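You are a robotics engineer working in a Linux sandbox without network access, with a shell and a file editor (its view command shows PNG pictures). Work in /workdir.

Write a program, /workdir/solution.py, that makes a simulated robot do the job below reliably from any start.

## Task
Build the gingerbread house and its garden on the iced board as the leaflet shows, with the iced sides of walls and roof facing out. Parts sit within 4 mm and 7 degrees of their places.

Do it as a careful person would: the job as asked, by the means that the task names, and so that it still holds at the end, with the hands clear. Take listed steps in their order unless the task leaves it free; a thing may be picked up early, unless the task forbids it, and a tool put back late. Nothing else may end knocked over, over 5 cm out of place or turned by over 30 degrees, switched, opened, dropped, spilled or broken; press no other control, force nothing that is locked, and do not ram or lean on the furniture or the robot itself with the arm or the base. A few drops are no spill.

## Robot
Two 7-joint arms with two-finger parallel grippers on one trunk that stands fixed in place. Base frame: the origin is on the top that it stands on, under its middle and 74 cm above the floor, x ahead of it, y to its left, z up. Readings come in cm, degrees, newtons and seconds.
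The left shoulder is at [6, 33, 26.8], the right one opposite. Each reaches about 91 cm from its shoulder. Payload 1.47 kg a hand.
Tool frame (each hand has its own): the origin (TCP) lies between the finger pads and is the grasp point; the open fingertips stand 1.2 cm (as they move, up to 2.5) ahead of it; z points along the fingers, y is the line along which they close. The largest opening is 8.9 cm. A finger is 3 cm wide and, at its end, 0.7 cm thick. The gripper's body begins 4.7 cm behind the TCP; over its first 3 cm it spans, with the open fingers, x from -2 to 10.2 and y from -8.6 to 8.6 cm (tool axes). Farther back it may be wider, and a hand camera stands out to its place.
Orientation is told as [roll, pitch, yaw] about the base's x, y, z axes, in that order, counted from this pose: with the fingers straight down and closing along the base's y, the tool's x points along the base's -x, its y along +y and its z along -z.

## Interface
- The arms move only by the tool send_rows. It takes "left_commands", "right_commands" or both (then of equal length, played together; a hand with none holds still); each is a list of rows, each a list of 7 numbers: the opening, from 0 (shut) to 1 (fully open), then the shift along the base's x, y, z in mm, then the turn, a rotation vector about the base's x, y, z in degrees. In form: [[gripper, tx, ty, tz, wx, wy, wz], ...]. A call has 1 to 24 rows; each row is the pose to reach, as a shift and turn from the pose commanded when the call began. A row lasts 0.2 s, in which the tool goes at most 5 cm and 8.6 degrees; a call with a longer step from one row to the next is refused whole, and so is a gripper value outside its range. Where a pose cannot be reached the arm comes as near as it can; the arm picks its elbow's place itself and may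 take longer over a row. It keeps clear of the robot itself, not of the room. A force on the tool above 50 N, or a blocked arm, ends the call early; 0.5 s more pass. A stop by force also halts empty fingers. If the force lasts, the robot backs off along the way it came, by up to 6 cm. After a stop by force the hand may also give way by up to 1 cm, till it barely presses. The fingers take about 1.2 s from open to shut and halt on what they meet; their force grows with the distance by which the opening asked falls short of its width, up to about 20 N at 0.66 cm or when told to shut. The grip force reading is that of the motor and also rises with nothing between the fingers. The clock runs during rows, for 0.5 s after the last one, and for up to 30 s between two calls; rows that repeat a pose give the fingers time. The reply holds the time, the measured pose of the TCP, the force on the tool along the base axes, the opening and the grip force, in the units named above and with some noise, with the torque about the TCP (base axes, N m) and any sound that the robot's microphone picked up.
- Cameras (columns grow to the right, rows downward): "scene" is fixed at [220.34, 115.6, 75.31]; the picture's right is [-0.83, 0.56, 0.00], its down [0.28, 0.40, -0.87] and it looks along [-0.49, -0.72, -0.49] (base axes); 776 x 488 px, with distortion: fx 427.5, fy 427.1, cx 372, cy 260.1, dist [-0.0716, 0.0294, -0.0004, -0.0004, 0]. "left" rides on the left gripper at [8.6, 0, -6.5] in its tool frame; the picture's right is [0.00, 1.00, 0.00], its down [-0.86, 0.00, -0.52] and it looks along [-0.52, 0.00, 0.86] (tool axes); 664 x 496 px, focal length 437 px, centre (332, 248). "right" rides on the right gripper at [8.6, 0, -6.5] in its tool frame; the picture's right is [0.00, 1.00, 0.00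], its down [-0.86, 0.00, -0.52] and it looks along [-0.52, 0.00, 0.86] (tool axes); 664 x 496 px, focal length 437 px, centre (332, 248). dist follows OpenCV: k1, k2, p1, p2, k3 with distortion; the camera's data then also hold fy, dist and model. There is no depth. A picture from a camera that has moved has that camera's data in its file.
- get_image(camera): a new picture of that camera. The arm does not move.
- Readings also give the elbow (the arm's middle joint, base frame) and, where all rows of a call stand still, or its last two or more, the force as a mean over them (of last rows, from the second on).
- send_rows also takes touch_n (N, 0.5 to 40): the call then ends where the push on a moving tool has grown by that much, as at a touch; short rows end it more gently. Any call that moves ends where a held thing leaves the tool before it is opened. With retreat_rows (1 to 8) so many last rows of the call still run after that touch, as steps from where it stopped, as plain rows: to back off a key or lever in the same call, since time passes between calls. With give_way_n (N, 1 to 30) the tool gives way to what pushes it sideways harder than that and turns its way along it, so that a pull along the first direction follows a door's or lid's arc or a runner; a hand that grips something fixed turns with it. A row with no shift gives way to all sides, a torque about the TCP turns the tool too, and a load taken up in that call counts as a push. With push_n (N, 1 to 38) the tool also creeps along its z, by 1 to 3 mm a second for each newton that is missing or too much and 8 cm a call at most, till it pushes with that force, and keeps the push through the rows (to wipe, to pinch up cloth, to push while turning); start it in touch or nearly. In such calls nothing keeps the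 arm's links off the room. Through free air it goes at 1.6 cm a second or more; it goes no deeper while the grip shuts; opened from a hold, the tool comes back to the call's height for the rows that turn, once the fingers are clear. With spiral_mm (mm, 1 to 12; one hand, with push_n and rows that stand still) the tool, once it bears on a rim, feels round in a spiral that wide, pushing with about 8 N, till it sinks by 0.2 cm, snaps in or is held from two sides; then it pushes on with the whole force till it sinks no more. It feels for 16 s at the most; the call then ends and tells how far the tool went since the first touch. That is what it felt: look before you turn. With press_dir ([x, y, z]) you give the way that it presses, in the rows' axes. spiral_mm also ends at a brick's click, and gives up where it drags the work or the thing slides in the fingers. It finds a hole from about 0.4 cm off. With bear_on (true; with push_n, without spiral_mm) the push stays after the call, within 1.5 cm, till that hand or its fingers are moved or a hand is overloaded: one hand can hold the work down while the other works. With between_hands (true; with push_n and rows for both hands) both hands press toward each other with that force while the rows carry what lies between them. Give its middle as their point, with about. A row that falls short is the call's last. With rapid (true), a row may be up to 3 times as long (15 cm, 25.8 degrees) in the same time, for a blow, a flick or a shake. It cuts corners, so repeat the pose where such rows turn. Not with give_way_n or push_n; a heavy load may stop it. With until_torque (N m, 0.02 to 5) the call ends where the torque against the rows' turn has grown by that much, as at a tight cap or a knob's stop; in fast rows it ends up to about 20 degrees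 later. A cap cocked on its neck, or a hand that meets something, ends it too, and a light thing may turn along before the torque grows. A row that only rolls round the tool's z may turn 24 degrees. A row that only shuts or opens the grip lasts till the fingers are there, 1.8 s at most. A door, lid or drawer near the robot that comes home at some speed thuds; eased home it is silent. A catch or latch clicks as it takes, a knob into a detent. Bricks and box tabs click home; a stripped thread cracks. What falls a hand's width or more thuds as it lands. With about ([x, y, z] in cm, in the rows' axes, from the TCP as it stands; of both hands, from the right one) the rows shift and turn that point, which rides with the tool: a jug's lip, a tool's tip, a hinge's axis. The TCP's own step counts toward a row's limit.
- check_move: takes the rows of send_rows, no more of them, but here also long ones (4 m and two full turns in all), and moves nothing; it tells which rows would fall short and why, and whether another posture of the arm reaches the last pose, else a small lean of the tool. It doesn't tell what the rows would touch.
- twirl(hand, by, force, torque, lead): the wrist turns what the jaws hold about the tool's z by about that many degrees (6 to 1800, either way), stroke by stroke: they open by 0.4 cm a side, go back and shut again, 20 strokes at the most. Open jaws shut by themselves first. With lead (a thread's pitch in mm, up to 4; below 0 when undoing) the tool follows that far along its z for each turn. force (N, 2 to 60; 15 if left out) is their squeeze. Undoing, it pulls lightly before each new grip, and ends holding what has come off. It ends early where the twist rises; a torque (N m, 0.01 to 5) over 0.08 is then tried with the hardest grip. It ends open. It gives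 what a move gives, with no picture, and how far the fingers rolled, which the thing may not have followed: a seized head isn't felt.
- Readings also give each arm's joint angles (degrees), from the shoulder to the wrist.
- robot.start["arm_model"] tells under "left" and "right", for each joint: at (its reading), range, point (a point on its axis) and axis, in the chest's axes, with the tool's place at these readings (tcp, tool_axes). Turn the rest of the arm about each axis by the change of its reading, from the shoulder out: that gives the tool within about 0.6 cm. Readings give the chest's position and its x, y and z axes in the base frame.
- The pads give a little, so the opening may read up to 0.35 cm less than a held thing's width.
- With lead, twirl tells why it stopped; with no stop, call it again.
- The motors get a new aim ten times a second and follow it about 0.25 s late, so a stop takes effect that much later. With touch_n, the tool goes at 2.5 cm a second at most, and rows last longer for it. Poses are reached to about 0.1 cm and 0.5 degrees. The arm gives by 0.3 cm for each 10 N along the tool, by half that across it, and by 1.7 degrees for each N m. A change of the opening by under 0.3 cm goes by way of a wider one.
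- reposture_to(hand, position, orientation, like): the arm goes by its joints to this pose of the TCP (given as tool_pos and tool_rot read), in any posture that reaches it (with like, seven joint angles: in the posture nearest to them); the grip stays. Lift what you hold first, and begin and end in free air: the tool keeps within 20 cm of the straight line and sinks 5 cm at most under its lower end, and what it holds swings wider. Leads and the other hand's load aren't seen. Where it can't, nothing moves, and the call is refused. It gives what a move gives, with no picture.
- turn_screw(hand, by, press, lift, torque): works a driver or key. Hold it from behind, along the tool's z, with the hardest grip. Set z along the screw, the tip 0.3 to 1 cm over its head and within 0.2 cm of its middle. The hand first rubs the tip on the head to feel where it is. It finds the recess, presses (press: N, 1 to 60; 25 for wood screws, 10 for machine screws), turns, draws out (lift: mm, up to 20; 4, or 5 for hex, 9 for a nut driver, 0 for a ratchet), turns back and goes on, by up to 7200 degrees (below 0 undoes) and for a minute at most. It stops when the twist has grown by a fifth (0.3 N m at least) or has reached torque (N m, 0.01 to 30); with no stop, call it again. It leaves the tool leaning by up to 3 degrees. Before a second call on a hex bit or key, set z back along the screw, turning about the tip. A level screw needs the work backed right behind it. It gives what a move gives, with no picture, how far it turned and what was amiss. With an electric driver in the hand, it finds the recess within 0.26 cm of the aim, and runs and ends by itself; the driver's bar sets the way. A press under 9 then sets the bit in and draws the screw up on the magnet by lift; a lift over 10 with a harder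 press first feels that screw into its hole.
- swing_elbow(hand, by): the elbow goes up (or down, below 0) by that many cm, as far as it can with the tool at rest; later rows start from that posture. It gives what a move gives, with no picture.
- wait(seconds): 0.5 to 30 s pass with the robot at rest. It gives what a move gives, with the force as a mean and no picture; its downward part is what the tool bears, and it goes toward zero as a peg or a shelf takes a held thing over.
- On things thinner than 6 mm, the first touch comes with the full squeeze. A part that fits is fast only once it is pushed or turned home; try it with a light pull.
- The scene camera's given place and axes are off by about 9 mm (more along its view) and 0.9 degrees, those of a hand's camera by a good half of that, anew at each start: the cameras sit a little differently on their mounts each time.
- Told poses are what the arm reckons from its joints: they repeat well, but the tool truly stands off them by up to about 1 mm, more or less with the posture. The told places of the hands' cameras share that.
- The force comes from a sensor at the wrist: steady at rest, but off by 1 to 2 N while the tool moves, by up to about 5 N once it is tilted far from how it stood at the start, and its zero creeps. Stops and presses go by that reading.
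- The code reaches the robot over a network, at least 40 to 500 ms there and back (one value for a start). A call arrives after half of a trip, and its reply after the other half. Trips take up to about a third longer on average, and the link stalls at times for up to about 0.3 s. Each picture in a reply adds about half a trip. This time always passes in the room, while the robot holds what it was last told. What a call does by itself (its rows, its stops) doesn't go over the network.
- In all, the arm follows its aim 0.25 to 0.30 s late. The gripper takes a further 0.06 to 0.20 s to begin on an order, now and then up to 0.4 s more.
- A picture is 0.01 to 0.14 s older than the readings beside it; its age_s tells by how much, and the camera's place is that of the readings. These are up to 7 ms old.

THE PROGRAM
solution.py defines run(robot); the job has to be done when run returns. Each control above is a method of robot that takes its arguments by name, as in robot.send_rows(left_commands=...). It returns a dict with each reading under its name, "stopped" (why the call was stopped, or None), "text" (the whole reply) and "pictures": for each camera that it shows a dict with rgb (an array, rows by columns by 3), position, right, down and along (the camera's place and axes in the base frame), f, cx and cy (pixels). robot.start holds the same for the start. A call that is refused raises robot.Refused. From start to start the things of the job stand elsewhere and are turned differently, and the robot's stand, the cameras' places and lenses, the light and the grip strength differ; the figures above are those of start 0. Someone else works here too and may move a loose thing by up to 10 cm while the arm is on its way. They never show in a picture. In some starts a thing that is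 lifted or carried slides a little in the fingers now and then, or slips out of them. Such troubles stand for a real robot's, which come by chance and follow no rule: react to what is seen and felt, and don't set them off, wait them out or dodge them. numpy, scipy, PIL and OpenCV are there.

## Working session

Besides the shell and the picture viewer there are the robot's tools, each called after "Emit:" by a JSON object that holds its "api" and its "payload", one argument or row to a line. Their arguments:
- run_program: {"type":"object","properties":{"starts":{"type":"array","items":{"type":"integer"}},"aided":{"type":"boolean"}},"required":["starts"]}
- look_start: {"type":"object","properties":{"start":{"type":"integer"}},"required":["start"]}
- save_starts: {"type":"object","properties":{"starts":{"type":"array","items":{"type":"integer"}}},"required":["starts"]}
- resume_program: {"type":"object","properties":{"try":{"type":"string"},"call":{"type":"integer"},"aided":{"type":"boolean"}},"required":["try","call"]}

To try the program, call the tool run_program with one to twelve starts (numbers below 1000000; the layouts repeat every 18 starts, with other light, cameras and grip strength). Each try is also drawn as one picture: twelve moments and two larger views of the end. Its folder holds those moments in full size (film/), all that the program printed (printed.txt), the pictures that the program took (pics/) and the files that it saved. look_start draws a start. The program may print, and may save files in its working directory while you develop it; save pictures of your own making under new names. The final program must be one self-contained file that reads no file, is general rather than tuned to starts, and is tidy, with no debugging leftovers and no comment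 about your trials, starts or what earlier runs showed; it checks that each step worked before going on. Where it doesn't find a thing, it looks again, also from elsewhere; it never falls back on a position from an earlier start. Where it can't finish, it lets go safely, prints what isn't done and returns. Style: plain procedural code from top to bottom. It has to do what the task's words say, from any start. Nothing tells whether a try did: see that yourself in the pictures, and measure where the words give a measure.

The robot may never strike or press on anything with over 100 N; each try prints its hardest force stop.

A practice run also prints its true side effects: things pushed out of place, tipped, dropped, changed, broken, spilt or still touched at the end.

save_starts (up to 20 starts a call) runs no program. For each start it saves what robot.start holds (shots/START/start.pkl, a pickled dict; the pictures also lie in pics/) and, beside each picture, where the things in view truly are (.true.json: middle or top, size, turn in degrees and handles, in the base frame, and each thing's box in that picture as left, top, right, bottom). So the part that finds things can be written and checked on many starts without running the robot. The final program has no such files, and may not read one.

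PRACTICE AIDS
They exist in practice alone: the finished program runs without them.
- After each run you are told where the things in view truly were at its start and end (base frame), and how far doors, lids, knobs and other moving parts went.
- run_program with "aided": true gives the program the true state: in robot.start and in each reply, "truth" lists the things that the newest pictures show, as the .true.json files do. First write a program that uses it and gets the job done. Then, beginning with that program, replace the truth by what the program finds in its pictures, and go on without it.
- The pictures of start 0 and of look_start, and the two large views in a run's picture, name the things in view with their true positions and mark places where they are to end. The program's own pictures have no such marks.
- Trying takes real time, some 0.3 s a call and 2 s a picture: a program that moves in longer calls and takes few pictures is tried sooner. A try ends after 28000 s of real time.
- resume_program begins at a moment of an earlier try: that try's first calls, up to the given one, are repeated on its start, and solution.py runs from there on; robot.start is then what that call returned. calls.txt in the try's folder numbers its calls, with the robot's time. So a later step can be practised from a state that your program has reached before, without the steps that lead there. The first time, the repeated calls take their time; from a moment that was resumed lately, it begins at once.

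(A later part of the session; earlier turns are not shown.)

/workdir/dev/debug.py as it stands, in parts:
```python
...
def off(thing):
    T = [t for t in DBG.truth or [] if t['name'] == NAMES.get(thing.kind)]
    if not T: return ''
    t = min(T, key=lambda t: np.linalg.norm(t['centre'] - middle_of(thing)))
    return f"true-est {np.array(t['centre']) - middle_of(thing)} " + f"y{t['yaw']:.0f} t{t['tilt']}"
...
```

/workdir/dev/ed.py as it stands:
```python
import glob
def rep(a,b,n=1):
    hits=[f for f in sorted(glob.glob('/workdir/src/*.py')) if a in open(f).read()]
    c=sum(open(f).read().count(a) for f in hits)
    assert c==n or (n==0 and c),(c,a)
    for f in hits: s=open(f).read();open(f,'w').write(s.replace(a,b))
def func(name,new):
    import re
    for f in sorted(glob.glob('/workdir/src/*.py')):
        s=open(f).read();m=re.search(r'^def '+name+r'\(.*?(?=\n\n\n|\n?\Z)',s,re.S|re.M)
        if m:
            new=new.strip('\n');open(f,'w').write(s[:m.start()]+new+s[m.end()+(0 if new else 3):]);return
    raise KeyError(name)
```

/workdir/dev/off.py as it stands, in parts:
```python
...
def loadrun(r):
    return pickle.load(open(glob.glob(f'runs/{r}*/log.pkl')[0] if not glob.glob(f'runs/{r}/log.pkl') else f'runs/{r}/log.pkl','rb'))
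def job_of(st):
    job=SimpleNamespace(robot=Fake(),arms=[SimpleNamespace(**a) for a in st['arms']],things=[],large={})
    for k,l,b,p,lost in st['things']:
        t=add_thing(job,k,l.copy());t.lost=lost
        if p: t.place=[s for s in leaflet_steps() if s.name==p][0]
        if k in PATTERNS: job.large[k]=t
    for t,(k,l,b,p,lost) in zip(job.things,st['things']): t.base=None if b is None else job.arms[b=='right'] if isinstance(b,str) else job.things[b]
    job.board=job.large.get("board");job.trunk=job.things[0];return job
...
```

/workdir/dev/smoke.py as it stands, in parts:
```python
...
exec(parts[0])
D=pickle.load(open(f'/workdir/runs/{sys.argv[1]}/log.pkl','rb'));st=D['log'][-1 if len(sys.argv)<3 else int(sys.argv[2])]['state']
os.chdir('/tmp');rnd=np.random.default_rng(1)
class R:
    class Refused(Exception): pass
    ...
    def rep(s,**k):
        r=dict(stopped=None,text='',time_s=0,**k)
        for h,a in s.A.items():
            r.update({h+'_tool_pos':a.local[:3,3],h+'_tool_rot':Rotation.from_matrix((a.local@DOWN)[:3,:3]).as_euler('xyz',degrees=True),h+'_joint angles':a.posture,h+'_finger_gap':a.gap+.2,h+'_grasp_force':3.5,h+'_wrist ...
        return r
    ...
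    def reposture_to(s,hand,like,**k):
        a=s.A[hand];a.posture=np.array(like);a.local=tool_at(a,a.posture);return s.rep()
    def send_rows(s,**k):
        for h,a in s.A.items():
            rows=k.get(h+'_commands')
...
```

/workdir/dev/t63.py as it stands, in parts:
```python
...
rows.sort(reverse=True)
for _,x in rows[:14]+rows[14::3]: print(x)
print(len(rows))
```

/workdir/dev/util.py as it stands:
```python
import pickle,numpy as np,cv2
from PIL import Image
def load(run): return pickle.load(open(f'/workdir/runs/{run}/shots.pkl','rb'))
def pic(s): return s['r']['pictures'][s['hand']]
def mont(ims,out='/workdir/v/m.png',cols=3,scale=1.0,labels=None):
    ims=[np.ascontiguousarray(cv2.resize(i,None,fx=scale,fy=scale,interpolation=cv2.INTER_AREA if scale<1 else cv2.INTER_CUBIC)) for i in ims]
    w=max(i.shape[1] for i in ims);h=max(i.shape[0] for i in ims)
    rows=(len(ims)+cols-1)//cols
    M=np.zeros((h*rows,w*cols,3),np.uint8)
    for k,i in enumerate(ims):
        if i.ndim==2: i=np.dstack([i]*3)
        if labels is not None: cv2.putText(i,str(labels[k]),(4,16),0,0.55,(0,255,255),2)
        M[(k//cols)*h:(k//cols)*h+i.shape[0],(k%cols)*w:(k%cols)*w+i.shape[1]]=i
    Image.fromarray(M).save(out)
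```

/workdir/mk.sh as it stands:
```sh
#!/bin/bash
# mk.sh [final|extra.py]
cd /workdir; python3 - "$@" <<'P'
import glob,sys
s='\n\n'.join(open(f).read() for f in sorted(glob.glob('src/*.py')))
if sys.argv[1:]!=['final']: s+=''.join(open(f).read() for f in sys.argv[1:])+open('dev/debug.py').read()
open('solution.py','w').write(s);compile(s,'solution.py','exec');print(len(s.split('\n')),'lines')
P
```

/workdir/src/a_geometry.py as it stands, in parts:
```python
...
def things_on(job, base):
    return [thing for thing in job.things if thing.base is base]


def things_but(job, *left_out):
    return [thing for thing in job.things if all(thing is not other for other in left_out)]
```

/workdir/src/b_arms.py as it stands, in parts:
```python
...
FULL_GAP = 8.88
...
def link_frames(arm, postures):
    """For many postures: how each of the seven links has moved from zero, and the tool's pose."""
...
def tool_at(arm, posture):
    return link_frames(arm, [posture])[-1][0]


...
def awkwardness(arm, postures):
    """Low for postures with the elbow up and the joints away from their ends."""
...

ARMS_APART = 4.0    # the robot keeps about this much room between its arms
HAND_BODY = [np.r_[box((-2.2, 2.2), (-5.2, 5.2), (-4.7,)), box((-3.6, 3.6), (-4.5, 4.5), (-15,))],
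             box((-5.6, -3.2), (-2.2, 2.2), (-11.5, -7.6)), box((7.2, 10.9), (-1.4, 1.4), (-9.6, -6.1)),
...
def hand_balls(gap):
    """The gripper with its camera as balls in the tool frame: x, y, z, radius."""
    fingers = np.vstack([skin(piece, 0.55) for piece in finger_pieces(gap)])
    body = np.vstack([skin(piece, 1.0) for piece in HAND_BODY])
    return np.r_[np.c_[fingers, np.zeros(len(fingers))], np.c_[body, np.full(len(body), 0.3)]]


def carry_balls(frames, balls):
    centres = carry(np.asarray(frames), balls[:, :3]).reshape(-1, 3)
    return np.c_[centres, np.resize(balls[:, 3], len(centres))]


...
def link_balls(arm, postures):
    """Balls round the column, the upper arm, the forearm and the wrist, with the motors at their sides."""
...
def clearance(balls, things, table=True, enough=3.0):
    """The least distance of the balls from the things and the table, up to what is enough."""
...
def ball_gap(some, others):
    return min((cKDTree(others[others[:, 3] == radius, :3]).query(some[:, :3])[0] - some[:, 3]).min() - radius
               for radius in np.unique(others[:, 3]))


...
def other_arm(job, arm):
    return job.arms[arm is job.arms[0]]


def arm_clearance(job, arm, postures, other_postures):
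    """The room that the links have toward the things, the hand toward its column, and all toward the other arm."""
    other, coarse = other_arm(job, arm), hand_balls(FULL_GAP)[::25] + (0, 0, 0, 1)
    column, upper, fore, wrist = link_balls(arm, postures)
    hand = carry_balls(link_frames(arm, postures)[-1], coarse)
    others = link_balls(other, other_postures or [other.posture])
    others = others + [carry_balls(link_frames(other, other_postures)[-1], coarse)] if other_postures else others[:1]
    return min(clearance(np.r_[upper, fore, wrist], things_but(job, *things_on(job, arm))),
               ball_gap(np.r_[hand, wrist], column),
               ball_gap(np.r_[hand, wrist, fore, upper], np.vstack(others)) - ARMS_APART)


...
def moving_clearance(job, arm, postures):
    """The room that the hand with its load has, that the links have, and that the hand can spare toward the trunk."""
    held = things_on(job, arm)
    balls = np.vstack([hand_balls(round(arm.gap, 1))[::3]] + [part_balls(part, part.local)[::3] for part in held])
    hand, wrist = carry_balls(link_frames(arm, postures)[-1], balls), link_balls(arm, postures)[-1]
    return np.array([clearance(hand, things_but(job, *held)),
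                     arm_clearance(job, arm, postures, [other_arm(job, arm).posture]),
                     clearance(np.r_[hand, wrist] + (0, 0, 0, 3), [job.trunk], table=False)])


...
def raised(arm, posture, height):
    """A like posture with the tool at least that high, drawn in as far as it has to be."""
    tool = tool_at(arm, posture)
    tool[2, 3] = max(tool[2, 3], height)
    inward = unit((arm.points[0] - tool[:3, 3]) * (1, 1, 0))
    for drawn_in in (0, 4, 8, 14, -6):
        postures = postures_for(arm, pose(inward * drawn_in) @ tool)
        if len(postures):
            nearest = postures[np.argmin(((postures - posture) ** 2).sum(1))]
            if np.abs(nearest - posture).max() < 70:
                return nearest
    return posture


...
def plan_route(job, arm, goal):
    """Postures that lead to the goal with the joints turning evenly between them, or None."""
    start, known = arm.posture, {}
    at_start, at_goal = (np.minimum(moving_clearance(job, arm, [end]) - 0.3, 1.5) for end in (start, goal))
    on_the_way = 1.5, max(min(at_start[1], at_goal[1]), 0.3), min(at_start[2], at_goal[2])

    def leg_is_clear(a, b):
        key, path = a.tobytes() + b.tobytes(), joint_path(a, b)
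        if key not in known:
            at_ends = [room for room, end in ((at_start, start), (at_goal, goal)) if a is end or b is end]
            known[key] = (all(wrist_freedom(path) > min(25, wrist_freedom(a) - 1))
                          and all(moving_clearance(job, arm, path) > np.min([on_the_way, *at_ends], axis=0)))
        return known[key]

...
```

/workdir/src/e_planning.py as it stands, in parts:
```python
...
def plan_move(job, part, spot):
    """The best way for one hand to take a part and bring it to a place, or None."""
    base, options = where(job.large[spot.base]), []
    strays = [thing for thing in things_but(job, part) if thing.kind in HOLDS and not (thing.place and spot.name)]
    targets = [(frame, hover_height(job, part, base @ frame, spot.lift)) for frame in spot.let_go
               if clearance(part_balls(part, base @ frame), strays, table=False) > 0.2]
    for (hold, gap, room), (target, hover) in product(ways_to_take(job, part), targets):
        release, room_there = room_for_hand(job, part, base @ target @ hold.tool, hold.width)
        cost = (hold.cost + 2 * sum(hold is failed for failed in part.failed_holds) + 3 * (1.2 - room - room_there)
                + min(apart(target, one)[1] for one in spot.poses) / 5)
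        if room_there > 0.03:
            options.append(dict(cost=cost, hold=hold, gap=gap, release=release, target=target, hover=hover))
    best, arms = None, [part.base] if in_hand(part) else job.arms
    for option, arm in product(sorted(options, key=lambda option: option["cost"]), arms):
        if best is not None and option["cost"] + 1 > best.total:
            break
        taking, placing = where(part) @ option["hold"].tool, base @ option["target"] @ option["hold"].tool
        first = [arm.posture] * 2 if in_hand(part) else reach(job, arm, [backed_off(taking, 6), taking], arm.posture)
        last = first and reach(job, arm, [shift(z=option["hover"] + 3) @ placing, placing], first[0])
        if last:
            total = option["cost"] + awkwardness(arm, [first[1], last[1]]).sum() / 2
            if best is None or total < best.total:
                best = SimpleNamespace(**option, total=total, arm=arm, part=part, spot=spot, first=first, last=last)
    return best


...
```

```bash
cd /workdir && python3 - <<'P'
exec(open('dev/ed.py').read())
func('arm_clearance','''
def coarse_hand(arm, postures):
    return carry_balls(link_frames(arm, postures)[-1], hand_balls(FULL_GAP)[::25] + (0, 0, 0, 1))


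def shoulder_gap(arm, postures):
    """How near the hand and the wrist come to the motor on their own shoulder, which turns with two joints."""
    postures = np.multiply(postures, (0, 0, 1, 1, 1, 1, 1))
    _, upper, _, wrist = link_balls(arm, postures)
    return ball_gap(np.r_[coarse_hand(arm, postures), wrist], upper[:6])


def arm_clearance(job, arm, postures, other_postures):
    """The room that the links have toward the things, the hand toward its own arm, and all toward the other arm."""
    other, hand = other_arm(job, arm), coarse_hand(arm, postures)
    column, upper, fore, wrist = link_balls(arm, postures)
    others = link_balls(other, other_postures or [other.posture])
    others = others + [coarse_hand(other, other_postures)] if other_postures else others[:1]
    return min(clearance(np.r_[upper, fore, wrist], things_but(job, *things_on(job, arm))),
               ball_gap(np.r_[hand, wrist], column), shoulder_gap(arm, postures) - OFF_SHOULDER,
               ball_gap(np.r_[hand, wrist, fore, upper], np.vstack(others)) - ARMS_APART)
''')
rep('''ARMS_APART = 4.0    # the robot keeps about this much room between its arms
''','''ARMS_APART = 4.0    # the robot keeps about this much room between its arms,
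OFF_SHOULDER = 3.2  # and this much between a hand and its own shoulder
''')
s=open('dev/smoke.py').read()
s=s.replace("st=D['log'][-1 if len(sys.argv)<3 else int(sys.argv[2])]['state']","st=([l for l in D['log'] if l['name']=='reach_round'] or D['log'][-1:])[0]['state']")
s=s.replace("os.chdir('/tmp');","os.makedirs('/tmp/sm/'+sys.argv[1],exist_ok=True);os.chdir('/tmp/sm/'+sys.argv[1]);")
s=s.replace("        a=s.A[hand];a.posture=np.array(like)","        a=s.A[hand]\n        if shoulder_gap(a,[like])<3.7: raise s.Refused('near')\n        a.posture=np.array(like)")
open('dev/smoke.py','w').write(s)
P
sed -n 1,150p src/c_vision.py | grep -n "def \|^[A-Z]" ; sed -n '/^def take_picture/,/^$/p' src/c_vision.py; ./mk.sh && python3 dev/lint.py; export OMP_NUM_THREADS=1; time (for r in 039_start98 036_start80; do python3 dev/smoke.py $r & done; wait); for r in 039_start98 036_start80; do grep -c REFUSED /tmp/sm/$r/log.txt; grep "=====\|FAILED" /tmp/sm/$r/log.txt | cut -c1-150| tail -16; done; grep "=====" runs/039_start98/log.txt | head -24 | tail -12
```

```text
4:def hand_shape(gap):
8:def take_picture(job, arm):
19:def note_background(job, view):
26:def project(view, points, eye=None):
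33:def on_plane(view, pixel, height):
38:def sample(image, pixels):
43:def in_picture(view, pixels, margin=0):
47:def blur(image, sigma):
51:def morph(image, operation, size, outline=cv2.MORPH_RECT):
55:def bridged(image, length):
64:def ramp(values, zero, one):
68:def silhouettes(view, things, widened=0):
79:def hidden(eye, points, things, margin=0.0):
94:def table_light(light, bare, size):
101:def note_cast(arm, views):
110:def balanced(view):
117:def colour_map(view, colour):
def take_picture(job, arm):
    picture = job.robot.get_image(camera=arm.hand)["pictures"][arm.hand]
    told = told_camera(picture)
    hands = [SimpleNamespace(shape=hand_shape(round(one.gap, 1)), base=None, local=where(one)) for one in job.arms]
    view = SimpleNamespace(arm=arm, told=told, eye=told @ arm.mount_error, hands=hands,
                           rgb=np.asarray(picture["rgb"], np.uint8), focal=picture["f"],
                           centre=np.array([picture["cx"], picture["cy"]]) - 0.5)
    note_background(job, view)
    return view

2174 lines
unused []
long []
t recent call last):
  File "<string>", line 97, in run
  File "<string>", line 2064, in run
  File "<string>", line 2042, in build
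  File "<string>", line 2042, in <genexpr>
  File "<string>", line 71, in fill
  File "<string>", line 1982, in fill
  File "<string>", line 19, in g
  File "<string>", line 1970, in next_move
  File "<string>", line 19, in g
  File "<string>", line 1460, in find_again
  File "<string>", line 1422, in track_down
  File "<string>", line 19, in g
  File "<string>", line 1342, in pin_down
  File "<string>", line 1322, in sightings
IndexError: list index out of range

[540 0s/239 p109] END
The house and its garden are built.
[814 0s/261 p172] END
0
[203 0s/19 p42] next_move ===== left roof left roof right w 0.70 0.00 0.20 1.19 gap 2.10 2.10 hover 2.20
[240 0s/22 p49] next_move ===== right roof right roof right w 0.70 0.50 4.10 4.55 gap 2.10 1.20 hover 2.20
[275 0s/25 p56] next_move ===== chimney chimney right w 2.56 0.50 0.50 1.17 gap 3.96 3.96 hover 2.20
[307 0s/29 p64] next_move ===== left tree foot left tree foot left w 0.60 0.00 0.00 0.92 gap 2.00 2.00 hover 2.20
[343 0s/34 p71] next_move ===== right tree foot right tree foot right w 0.60 0.00 0.00 0.88 gap 2.00 2.00 hover 2.20
[399 0s/38 p84] next_move ===== left tree tip left tree tip left w 0.60 0.00 1.46 2.65 gap 2.00 2.00 hover 5.75
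[442 0s/42 p91] next_move ===== right tree tip right tree tip right w 0.60 0.00 1.46 2.28 gap 2.00 2.00 hover 5.75
[483 0s/160 p98] next_move ===== left candy cane garden rack0 left w 0.96 0.20 1.75 7.36 gap 2.36 1.46 hover 1 cpu 102.3
[519 0s/181 p106] next_move ===== left candy cane garden rack1.2 left w 0.96 0.60 2.14 3.48 gap 1.46 2.36 hover 2.20 cpu 13.7
[563 0s/195 p114] next_move ===== left candy cane left candy cane left w 0.96 0.50 0.50 3.05 gap 2.36 2.36 hover 2.20
[594 0s/220 p121] next_move ===== right candy cane garden rack1.2 left w 0.96 1.00 2.67 6.96 gap 1.46 2.36 hover 2.20 cpu 13.0
[641 0s/231 p129] next_move ===== right candy cane right candy cane left w 0.96 0.50 0.50 2.52 gap 2.36 2.36 hover 2.20
[669 0s/240 p136] next_move ===== gumdrop 1 gumdrop 1 right w 1.80 0.00 1.20 2.15 gap 3.20 3.20 hover 2.20 cpu 1.6
[708 0s/244 p146] next_move ===== gumdrop 2 gumdrop 2 left w 1.80 0.00 1.20 2.12 gap 3.20 2.30 hover 2.20 cpu 1.5
[739 0s/252 p154] next_move ===== gumdrop 3 gumdrop 3 right w 1.80 0.00 1.20 1.91 gap 3.20 2.30 hover 2.20 cpu 1.7
[769 0s/257 p162] next_move ===== gumdrop 4 gumdrop 4 left w 1.80 0.00 1.20 5.41 gap 3.20 2.30 hover 2.20 cpu 3.1
0
[0 0s/0 p-1] next_move ===== gable with the window gable with the window right w 0.70 0.00 0.00 0.82 gap 2.10 2.10 hover 2.20
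[36 0s/3 p6] next_move ===== left wall left wall right w 0.70 0.50 0.50 2.31 gap 2.10 2.10 hover 9.20
[70 0s/7 p13] next_move ===== right wall right wall right w 0.70 0.00 0.00 0.80 gap 2.10 2.10 hover 9.20
[102 0s/10 p20] next_move ===== gable with the doorway gable with the doorway right w 0.70 0.00 0.00 0.80 gap 2.10 2.10 hover 8.20
[162 0s/14 p33] next_move ===== door door right w 0.70 1.50 1.50 2.39 gap 2.10 2.10 hover 11.20
[195 0s/18 p40] next_move ===== left roof left roof right w 0.70 0.00 0.20 1.19 gap 2.10 2.10 hover 2.20
[237 0s/21 p49] next_move ===== right roof right roof right w 0.70 0.50 4.10 4.54 gap 2.10 1.20 hover 2.20
[272 0s/24 p56] next_move ===== chimney chimney right w 2.56 0.50 0.50 1.18 gap 3.96 3.96 hover 2.20
[304 0s/27 p64] next_move ===== left tree foot left tree foot left w 0.60 0.00 0.00 0.93 gap 2.00 2.00 hover 2.20
[340 0s/31 p71] next_move ===== right tree foot right tree foot right w 0.60 0.00 0.00 0.88 gap 2.00 2.00 hover 2.20
[375 0s/36 p78] next_move ===== left tree tip left tree tip right w 0.60 0.00 1.46 2.50 gap 2.00 2.00 hover 5.75
[413 0s/38 p85] next_move ===== right tree tip right tree tip right w 0.60 0.00 1.46 2.29 gap 2.00 2.00 hover 5.75
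[460 0s/60 p92] next_move ===== left candy cane garden rack1.2 left w 0.96 1.00 2.49 6.62 gap 1.46 2.36 hover 2.20 cpu 12.5
[499 0s/66 p100] next_move ===== left candy cane left candy cane left w 0.96 0.50 0.50 4.19 gap 2.36 2.36 hover 2.20
[534 0s/236 p107] next_move ===== right candy cane NONE cpu 149.1
[661 946s/1600 p109] next_move ===== left candy cane garden rack0 left w 0.96 0.00 1.55 7.06 gap 2.36 1.46 hover 1 cpu 106.4
[700 1025s/1709 p117] next_move ===== left candy cane garden rack1.2 left w 0.96 0.60 2.14 3.48 gap 1.46 2.36 hover 2.20 cpu 14.2
[754 1118s/1822 p125] next_move ===== left candy cane left candy cane left w 0.96 0.50 0.50 3.09 gap 2.36 2.36 hover 2.20
[792 1174s/2007 p132] next_move ===== right candy cane garden rack0 left w 8.10 2.50 4.00 8.43 gap 8.88 8.88 hover 1 cpu 77.8
[843 1272s/2155 p140] next_move ===== right candy cane garden rack1.2 left w 0.96 1.00 2.53 5.96 gap 1.46 2.36 hover 2.20 cpu 14.5
[882 1348s/2254 p148] next_move ===== right candy cane right candy cane left w 0.96 0.50 0.50 4.54 gap 2.36 2.36 hover 2.20
[930 1427s/2370 p155] next_move ===== gumdrop 1 gumdrop 1 right w 1.80 0.00 1.20 1.84 gap 3.20 3.20 hover 2.20 cpu 1.6
[967 1482s/2437 p163] next_move ===== gumdrop 2 gumdrop 2 left w 1.80 0.00 1.20 2.12 gap 3.20 2.30 hover 2.20 cpu 1.6
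[1001 1535s/2506 p171] next_move ===== gumdrop 3 gumdrop 3 right w 1.80 0.00 1.20 1.91 gap 3.20 2.30 hover 2.20 cpu 1.8
[1036 1582s/2582 p179] next_move ===== gumdrop 4 gumdrop 4 left w 1.80 0.00 1.20 4.96 gap 3.20 2.30 hover 2.20 cpu 3.2
[1077 1624s/2636 p181] next_move ===== None garden rack0.0 left w 1.80 0.00 0.00 4.49 gap None 3.20 hover 1.00
[1095 1631s/2645 p181] next_move ===== None garden rack0.0 left w 1.80 0.00 0.00 4.49 gap None 3.20 hover 1.00
real	4m22.757s
user	7m38.525s
sys	0m0.532s
```

```bash
cd /workdir && python3 - <<'P'
exec(open('dev/ed.py').read())
rep('''               ball_gap(np.r_[hand, wrist], column), shoulder_gap(arm, postures) - OFF_SHOULDER,
''','''               ball_gap(np.r_[hand, wrist], column),
''')
rep("the hand toward its own arm, and all toward the other arm","the hand toward its column, and all toward the other arm")
func('shoulder_gap','''
def shoulder_room(arm, postures):
    """The room that the hand and the wrist can spare toward their shoulder, whose motor turns with two joints."""
    postures = np.multiply(postures, (0, 0, 1, 1, 1, 1, 1))
    _, upper, _, wrist = link_balls(arm, postures)
    return ball_gap(np.r_[coarse_hand(arm, postures), wrist], upper[:6]) - OFF_SHOULDER
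''')
rep('''    """The room that the hand with its load has, that the links have, and that the hand can spare toward the trunk."""''',
'''    """The room that the hand with its load has, that the links have, and that is left toward trunk and shoulder."""''')
rep('''[job.trunk], table=False)])''','''[job.trunk], table=False),
                     shoulder_room(arm, postures)])''')
rep('''min(at_start[2], at_goal[2])
''','''min(at_start[2], at_goal[2]), 1.0
''')
rep('''            if np.abs(nearest - posture).max() < 70:''','''            if np.abs(nearest - posture).max() < 70 and shoulder_room(arm, [nearest]) > 1:''')
rep('''            total = option["cost"] + awkwardness(arm, [first[1], last[1]]).sum() / 2
''','''            cramped = max(1.5 - shoulder_room(arm, first + last), 0)
            total = option["cost"] + awkwardness(arm, [first[1], last[1]]).sum() / 2 + 2 * cramped
''')
s=open('dev/smoke.py').read()
s=s.replace("shoulder_gap(a,[like])<3.7","shoulder_room(a,[like])<.5")
open('dev/smoke.py','w').write(s)
P
./mk.sh && python3 dev/lint.py; export OMP_NUM_THREADS=1
cat > dev/t74.py <<'P'
# replans every route of past runs whose ends come near the shoulder
exec(open('dev/off.py').read())
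for r in sys.argv[1:]:
    D=loadrun(r);legs=D['legs'];groups=[]
    for L in legs:
        if groups and groups[-1][-1]['hand']==L['hand'] and groups[-1][-1]['k']==L['k'] and L['n']-groups[-1][-1]['n']<=2: groups[-1].append(L)
        else: groups.append([L])
    for G in groups:
        if G[0]['k']<12: continue
        job=job_of(D['log'][min(G[0]['k']+1,len(D['log'])-1)]['state']);arm=job.arms[G[0]['hand']=='right']
        for a,q,g in zip(job.arms,G[0]['q'],G[0]['gap']): a.posture=np.array(q);a.local=tool_at(a,a.posture);a.gap=g
        goal=np.array(G[-1]['like'])
        if r=='039_start98' and G[0]['n']>=1057: goal=np.array([22.05,10.49,17.57,128.14,-4.77,41.96,58.])
        old=min(shoulder_room(arm,[L['like']]) for L in G)
        if min(old,shoulder_room(arm,[arm.posture]))>1.6: continue
        t=time.process_time();R=plan_route(job,arm,goal)
        print(r,G[0]['n'],f'old {old:.1f} start {shoulder_room(arm,[arm.posture]):.1f}',None if R is None else [(tool_at(arm,q)[:3,3].round().astype(int).tolist(),round(shoulder_room(arm,[q]),1)) for q in R],f'{time.process_time()-t:.0f}s',flush=True)
P
time (python3 dev/t74.py 039_start98 039_start99 039_start92 036_start77 039_start90 > /tmp/a.txt & python3 dev/t74.py 036_start80 032_start44 037_start87 037_start74 > /tmp/b.txt; wait); sed 's/np.float64//g' /tmp/a.txt /tmp/b.txt | cut -c1-220
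```

```text
2176 lines
unused []
long []
039_start98 186 old 1.2 start 19.9 [([25, 40, 20], (8.8)), ([20, 36, 16], (1.2)), ([32, 25, 19], (10.3)), ([26, 15, 13], (2.4)), ([23, 5, 25], (5.3)), ([23, 5, 25], (5.3))] 2s
039_start98 664 old 0.5 start 19.7 [([30, 52, 44], (22.2)), ([27, 32, 44], (16.7)), ([27, 32, 9], (0.5))] 1s
039_start98 677 old 0.9 start 0.5 [([38, 18, 19], (1.6)), ([15, 21, 8], (0.9))] 0s
039_start98 701 old -0.4 start 0.4 [([18, 16, 17], (4.6)), ([46, 27, 31], (10.6)), ([19, 21, 17], (6.9)), ([19, 21, 10], (8.2))] 0s
039_start98 805 old -0.9 start 12.9 [([37, 20, 17], (16.0)), ([30, -6, 38], (11.4)), ([19, 17, 17], (4.2)), ([15, 22, 7], (-0.9))] 0s
039_start98 844 old 4.7 start 0.8 [([19, 26, 9], (4.7))] 0s
039_start98 855 old -0.8 start 3.1 [([21, 18, 17], (5.9)), ([38, -7, 27], (14.2)), ([11, 15, 17], (9.5)), ([11, 15, 11], (12.0))] 0s
039_start98 883 old -0.3 start 16.2 [([15, 11, 44], (14.2)), ([46, 23, 43], (19.4)), ([10, 18, 14], (-0.2)), ([10, 18, 14], (-0.2))] 1s
039_start98 900 old 1.0 start 0.8 [([12, 12, 17], (8.1)), ([16, 9, 11], (11.2)), ([20, -6, 19], (12.8)), ([32, -10, 50], (21.7)), ([38, -17, 35], (15.8)), ([49, 8, 28], (9.8)), ([52, 25, 15], (13.7)), ([52, 31, 22], (12.
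039_start98 1039 old -1.2 start 19.7 [([30, 52, 39], (19.7)), ([46, 58, 48], (19.0)), ([26, 25, 17], (3.8)), ([20, 27, 12], (1.2))] 0s
039_start98 1057 old -1.3 start 1.1 [([26, 25, 17], (3.8)), ([57, 20, 29], (16.2)), ([42, 4, 17], (22.2)), ([42, 4, 10], (21.6))] 0s
039_start99 636 old -1.3 start 1.9 [([27, 28, 17], (4.2)), ([38, 65, 18], (18.2)), ([39, 43, 17], (17.4)), ([39, 43, 12], (19.8))] 0s
039_start92 754 old 1.3 start 29.7 [([51, 2, 17], (30.4)), ([59, 40, 32], (19.6)), ([26, 33, 17], (1.3)), ([26, 33, 9], (1.6))] 0s
036_start77 685 old 0.5 start 25.6 [([47, 6, 17], (26.7)), ([51, 6, 31], (20.5)), ([25, 37, 17], (6.1)), ([19, 36, 9], (0.5))] 0s
036_start77 700 old 0.5 start 0.5 [([25, 37, 17], (6.1)), ([53, 22, 30], (15.9)), ([46, 37, 17], (19.7)), ([46, 37, 8], (17.2))] 0s
039_start90 610 old 1.3 start 26.1 [([49, 47, 17], (16.2)), ([34, 54, 7], (1.3))] 0s
036_start80 613 old -0.8 start 19.8 [([34, 25, 7], (-0.8))] 0s
036_start80 628 old 7.8 start 1.4 [([11, 15, 11], (12.1))] 0s
036_start80 647 old -0.3 start 16.0 [([15, 12, 44], (14.2)), ([46, 23, 43], (19.4)), ([10, 18, 14], (-0.3)), ([10, 18, 14], (-0.3))] 1s
036_start80 664 old 14.9 start 0.8 [([36, 26, 17], (14.9)), ([46, 6, 59], (21.3)), ([48, -7, 37], (17.1)), ([48, 3, 51], (19.9)), ([30, -19, 27], (18.5)), ([44, -17, 14], (30.2))] 3s
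036_start80 708 old 0.5 start 12.6 [([30, 37, 44], (20.7)), ([27, 32, 9], (0.5))] 0s
036_start80 720 old 0.7 start 0.4 [([15, 21, 8], (0.9))] 0s
036_start80 743 old -0.4 start 0.3 [([18, 16, 17], (4.5)), ([46, 27, 31], (10.6)), ([19, 21, 17], (6.8)), ([19, 21, 10], (8.2))] 0s
036_start80 792 old -0.4 start 11.2 [([15, 11, 44], (10.5)), ([46, 23, 40], (18.0)), ([10, 18, 14], (-0.4)), ([10, 18, 14], (-0.4))] 1s
036_start80 819 old 10.9 start -0.2 [([45, 6, 27], (15.0)), ([38, 5, 14], (11.8)), ([38, -2, 28], (10.9)), ([49, -2, 38], (21.7)), ([29, -2, 17], (19.7)), ([29, -2, 14], (21.4))] 1s
036_start80 972 old -1.3 start 19.8 [([30, 52, 39], (19.8)), ([45, 59, 48], (18.6)), ([26, 25, 17], (3.6)), ([20, 27, 12], (1.1))] 0s
036_start80 994 old -1.5 start 1.0 [([20, 27, 16], (-0.5))] 0s
036_start80 1017 old 4.8 start 0.0 [([41, 13, 35], (7.0)), ([23, 22, 23], (4.8))] 0s
036_start80 1025 old 0.3 start 18.6 [([36, 33, 29], (18.6)), ([51, 45, 40], (16.0)), ([26, 25, 17], (5.8)), ([20, 27, 12], (1.2))] 0s
036_start80 1043 old 0.1 start 1.0 [([26, 25, 17], (5.5)), ([57, 21, 29], (15.9)), ([42, 4, 17], (22.3)), ([42, 4, 10], (21.7))] 0s
032_start44 752 old 0.5 start 19.8 [([30, 52, 44], (22.3)), ([27, 32, 44], (16.7)), ([27, 32, 9], (0.5))] 0s
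032_start44 759 old 10.8 start 0.5 [([32, 29, 23], (10.8))] 0s
032_start44 769 old 1.1 start 12.2 [([27, 31, 44], (13.2)), ([24, 35, 16], (1.1))] 0s
032_start44 772 old 9.7 start 1.2 [([30, 35, 15], (9.7))] 0s
032_start44 774 old 1.3 start 9.7 [([30, 35, 44], (20.6)), ([18, 73, 33], (17.4)), ([21, 39, 8], (1.3)), ([21, 39, 8], (1.3))] 0s
032_start44 786 old 2.7 start 1.0 [([29, 38, 22], (6.1)), ([50, 24, 43], (11.5)), ([16, 21, 22], (2.4)), ([16, 21, 9], (4.3))] 0s
032_start44 891 old -1.5 start 12.9 [([37, 20, 17], (15.9)), ([50, 20, 29], (12.2)), ([18, 16, 17], (4.9)), ([15, 21, 7], (0.4))] 0s
032_start44 918 old 4.4 start 0.7 [([18, 16, 17], (4.4)), ([46, 27, 31], (10.5)), ([19, 21, 17], (6.8)), ([19, 21, 10], (8.3))] 0s
032_start44 1131 old 1.2 start 19.8 [([30, 52, 39], (19.8)), ([45, 59, 48], (18.8)), ([26, 25, 17], (3.8)), ([20, 27, 12], (1.2))] 0s
032_start44 1145 old 13.3 start 1.1 [([26, 25, 17], (3.7)), ([57, 20, 29], (16.3)), ([42, 4, 17], (22.5)), ([42, 4, 10], (21.8))] 0s
037_start87 58 old 1.4 start 33.1 [([22, 36, 16], (1.4))] 0s
037_start87 60 old 11.2 start 1.3 [([26, 35, 44], (14.0)), ([32, 33, 21], (11.2))] 0s
037_start87 711 old 1.5 start 28.1 [([22, 37, 16], (1.5))] 0s
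037_start87 714 old 11.4 start 1.5 [([26, 36, 44], (14.1)), ([32, 33, 21], (11.4))] 0s
037_start87 717 old 1.0 start 11.4 [([32, 33, 21], (11.4)), ([45, 17, 36], (13.5)), ([27, 40, 17], (6.8)), ([21, 38, 9], (2.7))] 0s
037_start87 732 old 0.9 start 2.6 [([27, 40, 17], (6.7)), ([47, 63, 37], (17.9)), ([47, 46, 17], (24.4)), ([47, 46, 8], (21.9))] 0s
037_start74 873 old 1.4 start 32.3 [([58, 17, 17], (32.4)), ([49, 4, 36], (22.1)), ([26, 33, 17], (1.4)), ([26, 33, 9], (1.8))] 0s
037_start74 886 old 1.4 start 1.8 [([26, 33, 17], (1.4)), ([48, 40, 37], (6.6)), ([27, 28, 17], (6.2)), ([27, 28, 16], (5.3))] 0s
037_start74 895 old 0.9 start 13.2 [([23, 43, 7], (0.9))] 0s
037_start74 906 old 27.8 start -0.9 [([42, 38, 11], (27.8))] 0s
real	0m21.366s
user	0m35.161s
sys	0m0.647s
```

```bash
cd /workdir && export OMP_NUM_THREADS=1; (python3 dev/smoke.py 036_start80 > /tmp/s80.txt 2>&1 &) ; awk '/FILL right wall/{f=1;next} f{print} /FILL gable with the doorway/{exit}' runs/039_start92/log.txt | grep -v "align\|line_up" | cut -c1-190; sed -i "s/not in(.*): continue/not in('039',): continue/; s/rows\[:14\]+rows\[14::3\]/rows[:6]/" dev/t63.py; python3 dev/t63.py
```

```text
[210 336s/490 p45] next_move ===== gable with the doorway gable with the doorway right w 0.70 0.50 0.50 1.47 gap 2.10 2.10 hover 8.20
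[213 341s/494 p46]   fit fit_deck house rack [46] 473/504 [ 0.01 -0.22  0.02 -0.02  0.07  0.11] 
[213 341s/494 p46]   agree still_there front gable [46] 281/288
[230 362s/521 p46]   grip True calls 14 0.72 0.64 1.80 | 0 0 0 3
[231 364s/524 p46] take True 2.00 
[237 376s/554 p48]   fit fit_deck board [48] 116/117 [ 0.07 -0.07 -0.05 -0.01 -0.   -0.03] 
[237 376s/555 p48]   fit fit_deck board [47] 138/151 [-0.07  0.13  0.04  0.03  0.02  0.23] 
[237 376s/555 p48]   hold [48, 47] 129/144 70/144 [-0.04  0.12  0.91] 
[247 390s/582 p48]     stop send_rows right [45.61, -7.21, 12.06] [0.0, 0.1, 0.0] 0.72 2.40 stopped in row 7 (right hand): touch 
[247 390s/582 p48] push_home False [-0.06  0.06  0.94]
[250 392s/589 p50]   fit fit_deck board [49] 116/117 [ 0.01  0.01  0.01 -0.01 -0.   -0.01] 
[250 392s/589 p50]   fit fit_deck board [50] 138/151 [-0.07  0.11  0.03  0.03  0.02  0.23] 
[250 392s/590 p50]   hold [49, 50] 131/149 74/143 [ 0.1   0.08 -0.02] 
[255 402s/604 p50]     stop send_rows right [45.75, -7.21, 12.04] [-0.1, 0.2, 0.3] 0.68 2.00 stopped in row 8 (right hand): touch 
[255 402s/604 p50] push_home False [ 0.03 -0.04  0.86]
[258 405s/610 p52]   fit fit_deck board [51] 115/116 [-0.03  0.   -0.03 -0.01 -0.    0.01] 
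[258 405s/610 p52]   fit fit_deck board [52] 138/151 [-0.04  0.1   0.06  0.03  0.02  0.22] 
[258 405s/611 p52]   hold [51, 52] 123/140 67/140 [-0.05  0.06  0.05] 
[264 416s/624 p52]     stop send_rows right [45.6, -7.16, 11.95] [0.1, 0.2, 0.1] 0.72 2.60 stopped in row 10 (right hand): touch 
[265 417s/626 p52]     stop send_rows right [45.63, -7.16, 11.88] [0.2, 0.4, 0.2] 0.68 2.50 stopped in row 3 (right hand): touch 
[266 419s/629 p52]     stop send_rows right [45.66, -7.15, 11.43] [-0.1, 0.0, 1.0] 0.72 2.60 stopped in row 8 (right hand): touch 
[266 419s/629 p52] push_home True [0.02 0.01 0.21]
[268 419s/631 p54]   fit fit_deck board [53] 91/91 [ 0.01  0.06 -0.   -0.01  0.    0.01] 
[268 419s/632 p54]   fit fit_deck board [54] 100/105 [-0.05  0.05  0.05  0.02  0.02  0.26] 
[268 419s/632 p54]   hold [53, 54] 131/135 37/62 [-1.03 -0.83 -7.13] 
[271 422s/638 p56]   fit fit_deck board [55] 115/116 [-0.01 -0.05  0.02 -0.01 -0.   -0.02] 
[271 422s/638 p56]   fit fit_deck board [56] 139/151 [-0.05  0.1   0.04  0.04  0.02  0.23] 
[271 422s/639 p56]   hold [55, 56] 116/130 41/136 [-0.62 -0.15 -2.69] 
[278 433s/654 p56]     stop send_rows right [45.7, -7.3, 12.06] [-0.1, 0.4, 0.0] 0.68 1.70 stopped in row 8 (right hand): touch 
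[279 436s/658 p56]     stop send_rows right [45.73, -7.28, 11.55] [0.5, 0.2, 0.4] 0.72 2.50 stopped in row 8 (right hand): touch 
[280 438s/661 p56]     stop send_rows right [45.76, -7.3, 11.34] [-0.1, 0.4, 1.1] 0.72 2.40 stopped in row 5 (right hand): touch 
[280 438s/661 p56] push_home True [ 0.05 -0.02  0.08]
[283 440s/670 p58]   fit fit_deck board [57] 115/116 [ 0.05  0.03  0.02 -0.01 -0.    0.02] 
[283 440s/670 p58]   fit fit_deck board [58] 139/151 [-0.09  0.07  0.02  0.04  0.02  0.23] 
[283 440s/670 p58]   hold [57, 58] 115/124 64/152 [-0.61 -0.33 -4.32] 
[294 455s/691 p58]     stop send_rows right [45.73, -7.2, 11.64] [0.3, 0.4, 0.7] 0.68 2.20 stopped in row 11 (right hand): touch 
[295 457s/694 p58]     stop send_rows right [45.73, -7.18, 11.41] [0.2, -0.1, 0.2] 0.68 2.20 stopped in row 5 (right hand): touch 
[296 458s/697 p58]     stop send_rows right [45.68, -7.22, 11.26] [0.2, 0.1, 1.1] 0.72 1.90 stopped in row 4 (right hand): touch 
[296 458s/697 p58] push_home True [ 0.04 -0.03  0.08]
[303 467s/709 p60] put True  cpu 8.5
[303 467s/709 p60]   fit fit_deck board [59] 111/112 [-0.07  0.   -0.04 -0.    0.    0.02] 
[303 467s/709 p60]   fit fit_deck board [60] 106/108 [-0.08  0.08  0.03  0.03  0.02  0.27] 
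[303 467s/709 p60]   fit seen_at front gable [59, 60] 267/305 [ 0.04  0.21  0.08  3.23 -0.05 -0.1 ] 
[307 474s/718 p62]   fit fit_deck board [61] 145/147 [-0.06 -0.04 -0.05 -0.01 -0.   -0.03] 
[307 474s/718 p62]   fit fit_deck board [62] 145/147 [-0.1  -0.05 -0.01  0.02 -0.01 -0.02] 
[307 474s/718 p62]   fit seen_at front gable [61, 62] 73/91 [-0.09 -0.06  0.01  4.45  0.02  0.69] 
[307 474s/718 p62] sits_right False  cpu 1.6
[307 474s/718 p62] next_move ===== gable with the doorway gable with the doorway left w 0.70 0.00 0.00 0.51 gap 2.10 2.10 hover 8.20
[313 483s/729 p63]   fit fit_deck board [63] 96/96 [-0.13  0.1  -0.    0.01 -0.    0.09] 
[313 483s/729 p63]   agree still_there front gable [63] 94/118
[338 513s/766 p63]   grip True calls 22 0.72 0.63 3.60 | 0 0 0 2(-0.5) 3(-1.0) recentred 3(-0.6)
[339 514s/769 p63] take True 3.00 
[343 522s/787 p65]   fit fit_deck board [65] 105/105 [ 0.    0.01  0.01  0.   -0.    0.03] 
[343 522s/787 p65]   fit fit_deck board [64] 135/147 [ 0.16 -0.14 -0.04  0.   -0.   -0.18] 
[343 522s/787 p65]   hold [65, 64] 128/137 62/95 [-0.56 -0.55 -4.09] 
[354 536s/810 p65]     stop send_rows left [45.67, -6.88, 11.45] [0.2, 0.0, -0.3] 0.68 2.40 stopped in row 7 (left hand): touch 
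[354 536s/810 p65] push_home False [-0.06 -0.    1.01]
[357 539s/816 p67]   fit fit_deck board [66] 107/107 [-0.    0.06  0.03  0.01 -0.   -0.03] 
[357 539s/817 p67]   fit fit_deck board [67] 135/148 [ 0.08 -0.3  -0.05 -0.01 -0.   -0.07] 
[357 539s/817 p67]   hold [66, 67] 127/137 62/95 [-0.09 -0.07 -0.09] 
[362 548s/832 p67]     stop send_rows left [45.67, -6.9, 11.42] [0.4, 0.4, -0.2] 0.72 2.90 stopped in row 7 (left hand): touch 
[362 548s/832 p67] push_home False [-0.07  0.02  1.01]
[365 550s/838 p69]   fit fit_deck board [68] 107/107 [-0.03 -0.02 -0.07 -0.    0.   -0.01] 
[365 550s/839 p69]   fit fit_deck board [69] 135/148 [ 0.09 -0.27  0.01 -0.02  0.   -0.07] 
[365 550s/839 p69]   hold [68, 69] 131/140 56/94 [0.08 0.08 0.03] 
[369 561s/856 p69]     stop send_rows left [45.65, -6.82, 10.45] [0.1, 0.0, 0.3] 0.72 2.40 stopped in row 16 (left hand): touch 
[369 561s/856 p69] push_home True [ 0.04 -0.04  0.04]
[371 561s/858 p71]   fit fit_deck board [70] 77/77 [ 0.05 -0.06  0.01  0.01 -0.01  0.01] 
[371 561s/858 p71]   fit fit_deck board [71] 111/116 [ 0.06 -0.22  0.   -0.01  0.   -0.08] 
[371 561s/858 p71]   hold [70, 71] 132/143 25/46 [0.06 0.01 0.2 ] 
[380 577s/878 p73]     posture off right 18.47
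[381 578s/879 p73] put True  cpu 7.6
[381 578s/879 p73]   fit fit_deck board [72] 96/96 [-0.    0.04 -0.02  0.   -0.    0.06] 
[381 578s/879 p73]   fit fit_deck board [73] 107/111 [ 0.06 -0.22  0.   -0.01  0.   -0.08] 
[381 578s/880 p73]   fit seen_at front gable [72, 73] 229/264 [ 0.03  0.02  0.04 -0.77 -0.57  0.03] 
[381 578s/880 p73] sits_right True 
[381 578s/880 p73] FILL gable with the doorway True
039_start90  front right y[-0.98 -0.21] zlean 0 rel 2.10 Fy -0.1 Fz +0.0 sq 2.50 off -0.04 z-0.07 miss 0 lean +0.26 q[ 39.  18.   7. 102.  -2.  61. 124.]
039_start98  back  right y[0.7  0.71] zlean 0 rel 2.10 Fy +0.1 Fz +0.7 sq 2.70 off +0.06 z-0.02 miss 0 lean -0.09 q[ 37. -18.   0. 143.   0.  55. -98.]
039_start96  front left  y[-0.99  0.17] zlean 0 rel 2.10 Fy +0.8 Fz +0.4 sq 2.50 off -0.01 z-0.03 miss 0 lean -0.08 q[  5.   9.  10. 113.  -1.  58. -84.]
039_start96  back  left  y[ 0.99 -0.17] zlean 0 rel 2.10 Fy -0.2 Fz +0.0 sq 2.40 off -0.04 z-0.02 miss 0 lean -0.06 q[ 21.  -6.  -6. 131.  -0.  55.  96.]
039_start92  front right y[-1.   -0.03] zlean 21 rel 2.10 Fy -0.2 Fz +1.1 sq 1.90 off -0.04 z+0.08 miss 2 lean -0.05 q[ 37.  17.   7. 103. -18.  76. 139.]
039_start92  front left  y[-1.   -0.03] zlean 5 rel 2.10 Fy -0.1 Fz +0.3 sq 2.40 off -0.04 z+0.04 miss 2 lean -0.03 q[ 35.  17.  10. 105.   0.  55. -44.]
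17
```

```bash
cd /workdir && grep "calibrate\|push_home\|=====" runs/039_start101/log.txt | head -52 | cut -c1-130
```

```text
[33 61s/104 p13] calibrate left True [ 0.18 -0.37  0.46  0.5   0.33  0.67] 
[43 80s/126 p16] calibrate right True [ 0.17 -0.36  0.14  0.21 -0.33 -0.06] 
[58 119s/194 p22] next_move ===== gable with the window gable with the window right w 0.70 0.00 0.00 1.02 gap 2.10 2.10 hover 2.20
[96 179s/275 p25] push_home True [ 0.01  0.02 -0.01]
[106 192s/294 p29] next_move ===== left wall left wall right w 0.70 0.00 0.00 1.13 gap 2.10 2.10 hover 9.20
[137 241s/370 p32] push_home False [0.02 0.01 1.22]
[145 254s/389 p34] push_home False [0.03 0.02 1.04]
[154 267s/410 p36] push_home False [-0.01  0.01  1.17]
[161 278s/426 p38] push_home False [ 0.01 -0.03  1.1 ]
[171 292s/445 p40] push_home False [-0.05 -0.06  0.98]
[181 306s/466 p42] push_home False [ 0.01 -0.02  1.14]
[188 317s/484 p44] push_home False [ 0.   -0.01  1.19]
[197 333s/507 p46] push_home True [ 0.04 -0.03 -0.01]
[205 342s/519 p50] next_move ===== right wall right wall right w 0.70 0.00 0.00 0.68 gap 2.10 2.10 hover 9.20
[240 394s/603 p53] push_home False [ 0.03 -0.03  1.15]
[249 407s/630 p55] push_home False [ 0.07 -0.08  1.04]
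[257 419s/649 p57] push_home False [0.05 0.03 1.2 ]
[268 433s/671 p59] push_home False [ 0.01 -0.    1.14]
[280 448s/700 p61] push_home False [-0.   0.   1.2]
[289 464s/726 p63] push_home True [-0.01 -0.02  0.06]
[297 472s/740 p67] next_move ===== gable with the doorway gable with the doorway right w 0.70 0.00 0.00 0.71 gap 2.10 2.10 hover 8
[334 526s/819 p70] push_home False [0.02 0.05 1.  ]
[346 541s/846 p72] push_home False [0.07 0.05 1.08]
[353 552s/869 p74] push_home False [-0.03 -0.01  0.95]
[367 569s/898 p76] push_home False [ 0.03 -0.03  1.14]
[376 582s/923 p78] push_home False [0.01 0.01 0.95]
[389 598s/955 p80] push_home False [0.09 0.01 1.03]
[399 614s/986 p82] push_home True [ 0.01 -0.01 -0.01]
[408 625s/1006 p86] next_move ===== door door left w 0.70 1.00 1.00 2.01 gap 2.10 2.10 hover 11.20
[441 682s/1088 p89] push_home True [ 0.03 -0.01  0.07]
[449 690s/1103 p93] next_move ===== left roof left roof right w 0.70 1.00 1.20 2.16 gap 2.10 2.10 hover 2.20
[488 746s/1177 p96] push_home True [-0.05  0.01 -0.11]
[497 756s/1193 p100] next_move ===== right roof right roof right w 0.70 0.00 3.63 4.55 gap 2.10 1.20 hover 2.20
[529 804s/1253 p103] push_home True [-0.02  0.04 -0.02]
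[538 814s/1272 p107] next_move ===== chimney chimney left w 2.56 0.00 0.07 0.94 gap 3.96 3.96 hover 2.20
[561 852s/1328 p111] push_home True [ 0.04 -0.05  0.11]
[569 861s/1343 p115] next_move ===== left tree foot left tree foot left w 0.60 0.00 0.00 0.75 gap 2.00 2.00 hover 2.20
[612 917s/1434 p118] push_home True [-0.01 -0.02 -0.  ]
[620 926s/1449 p122] next_move ===== right tree foot right tree foot left w 0.60 0.00 0.00 0.94 gap 2.00 2.00 hover 2.20
[669 988s/1543 p125] push_home True [-0.   -0.04  0.02]
[677 997s/1559 p129] next_move ===== left tree tip left tree tip left w 0.60 0.00 1.46 2.44 gap 2.00 2.00 hover 5.75
[753 1098s/1678 p132] push_home True [-0.03 -0.01 -0.09]
[762 1108s/1692 p136] next_move ===== right tree tip right tree tip left w 0.60 0.50 1.96 3.14 gap 2.00 2.00 hover 5.75
[809 1180s/1780 p139] push_home True [-0.05 -0.04 -0.07]
[822 1197s/1829 p143] next_move ===== left candy cane garden rack1.2 left w 0.96 0.60 2.12 4.24 gap 1.46 2.36 hover 2.20 cpu 12.7
[855 1264s/1930 p147] push_home True [ 0.02  0.03 -0.03]
[867 1281s/1953 p151] next_move ===== left candy cane left candy cane left w 0.96 0.00 0.00 1.68 gap 2.36 2.36 hover 2.20
[882 1308s/2010 p154] next_move ===== left candy cane garden rack1.2 left w 0.96 0.60 1.37 2.89 gap 1.46 2.36 hover 2.20 cpu 14.8
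[911 1370s/2095 p158] push_home True [0.   0.07 0.05]
[920 1383s/2113 p162] next_move ===== left candy cane left candy cane left w 0.96 0.50 0.50 1.78 gap 2.36 2.36 hover 2.20
[933 1399s/2139 p167] next_move ===== left candy cane left candy cane left w 0.96 0.50 0.50 1.83 gap 2.36 2.36 hover 2.20 cpu 3.5
[956 1436s/2192 p170] push_home True [-0.03 -0.01 -0.03]
```

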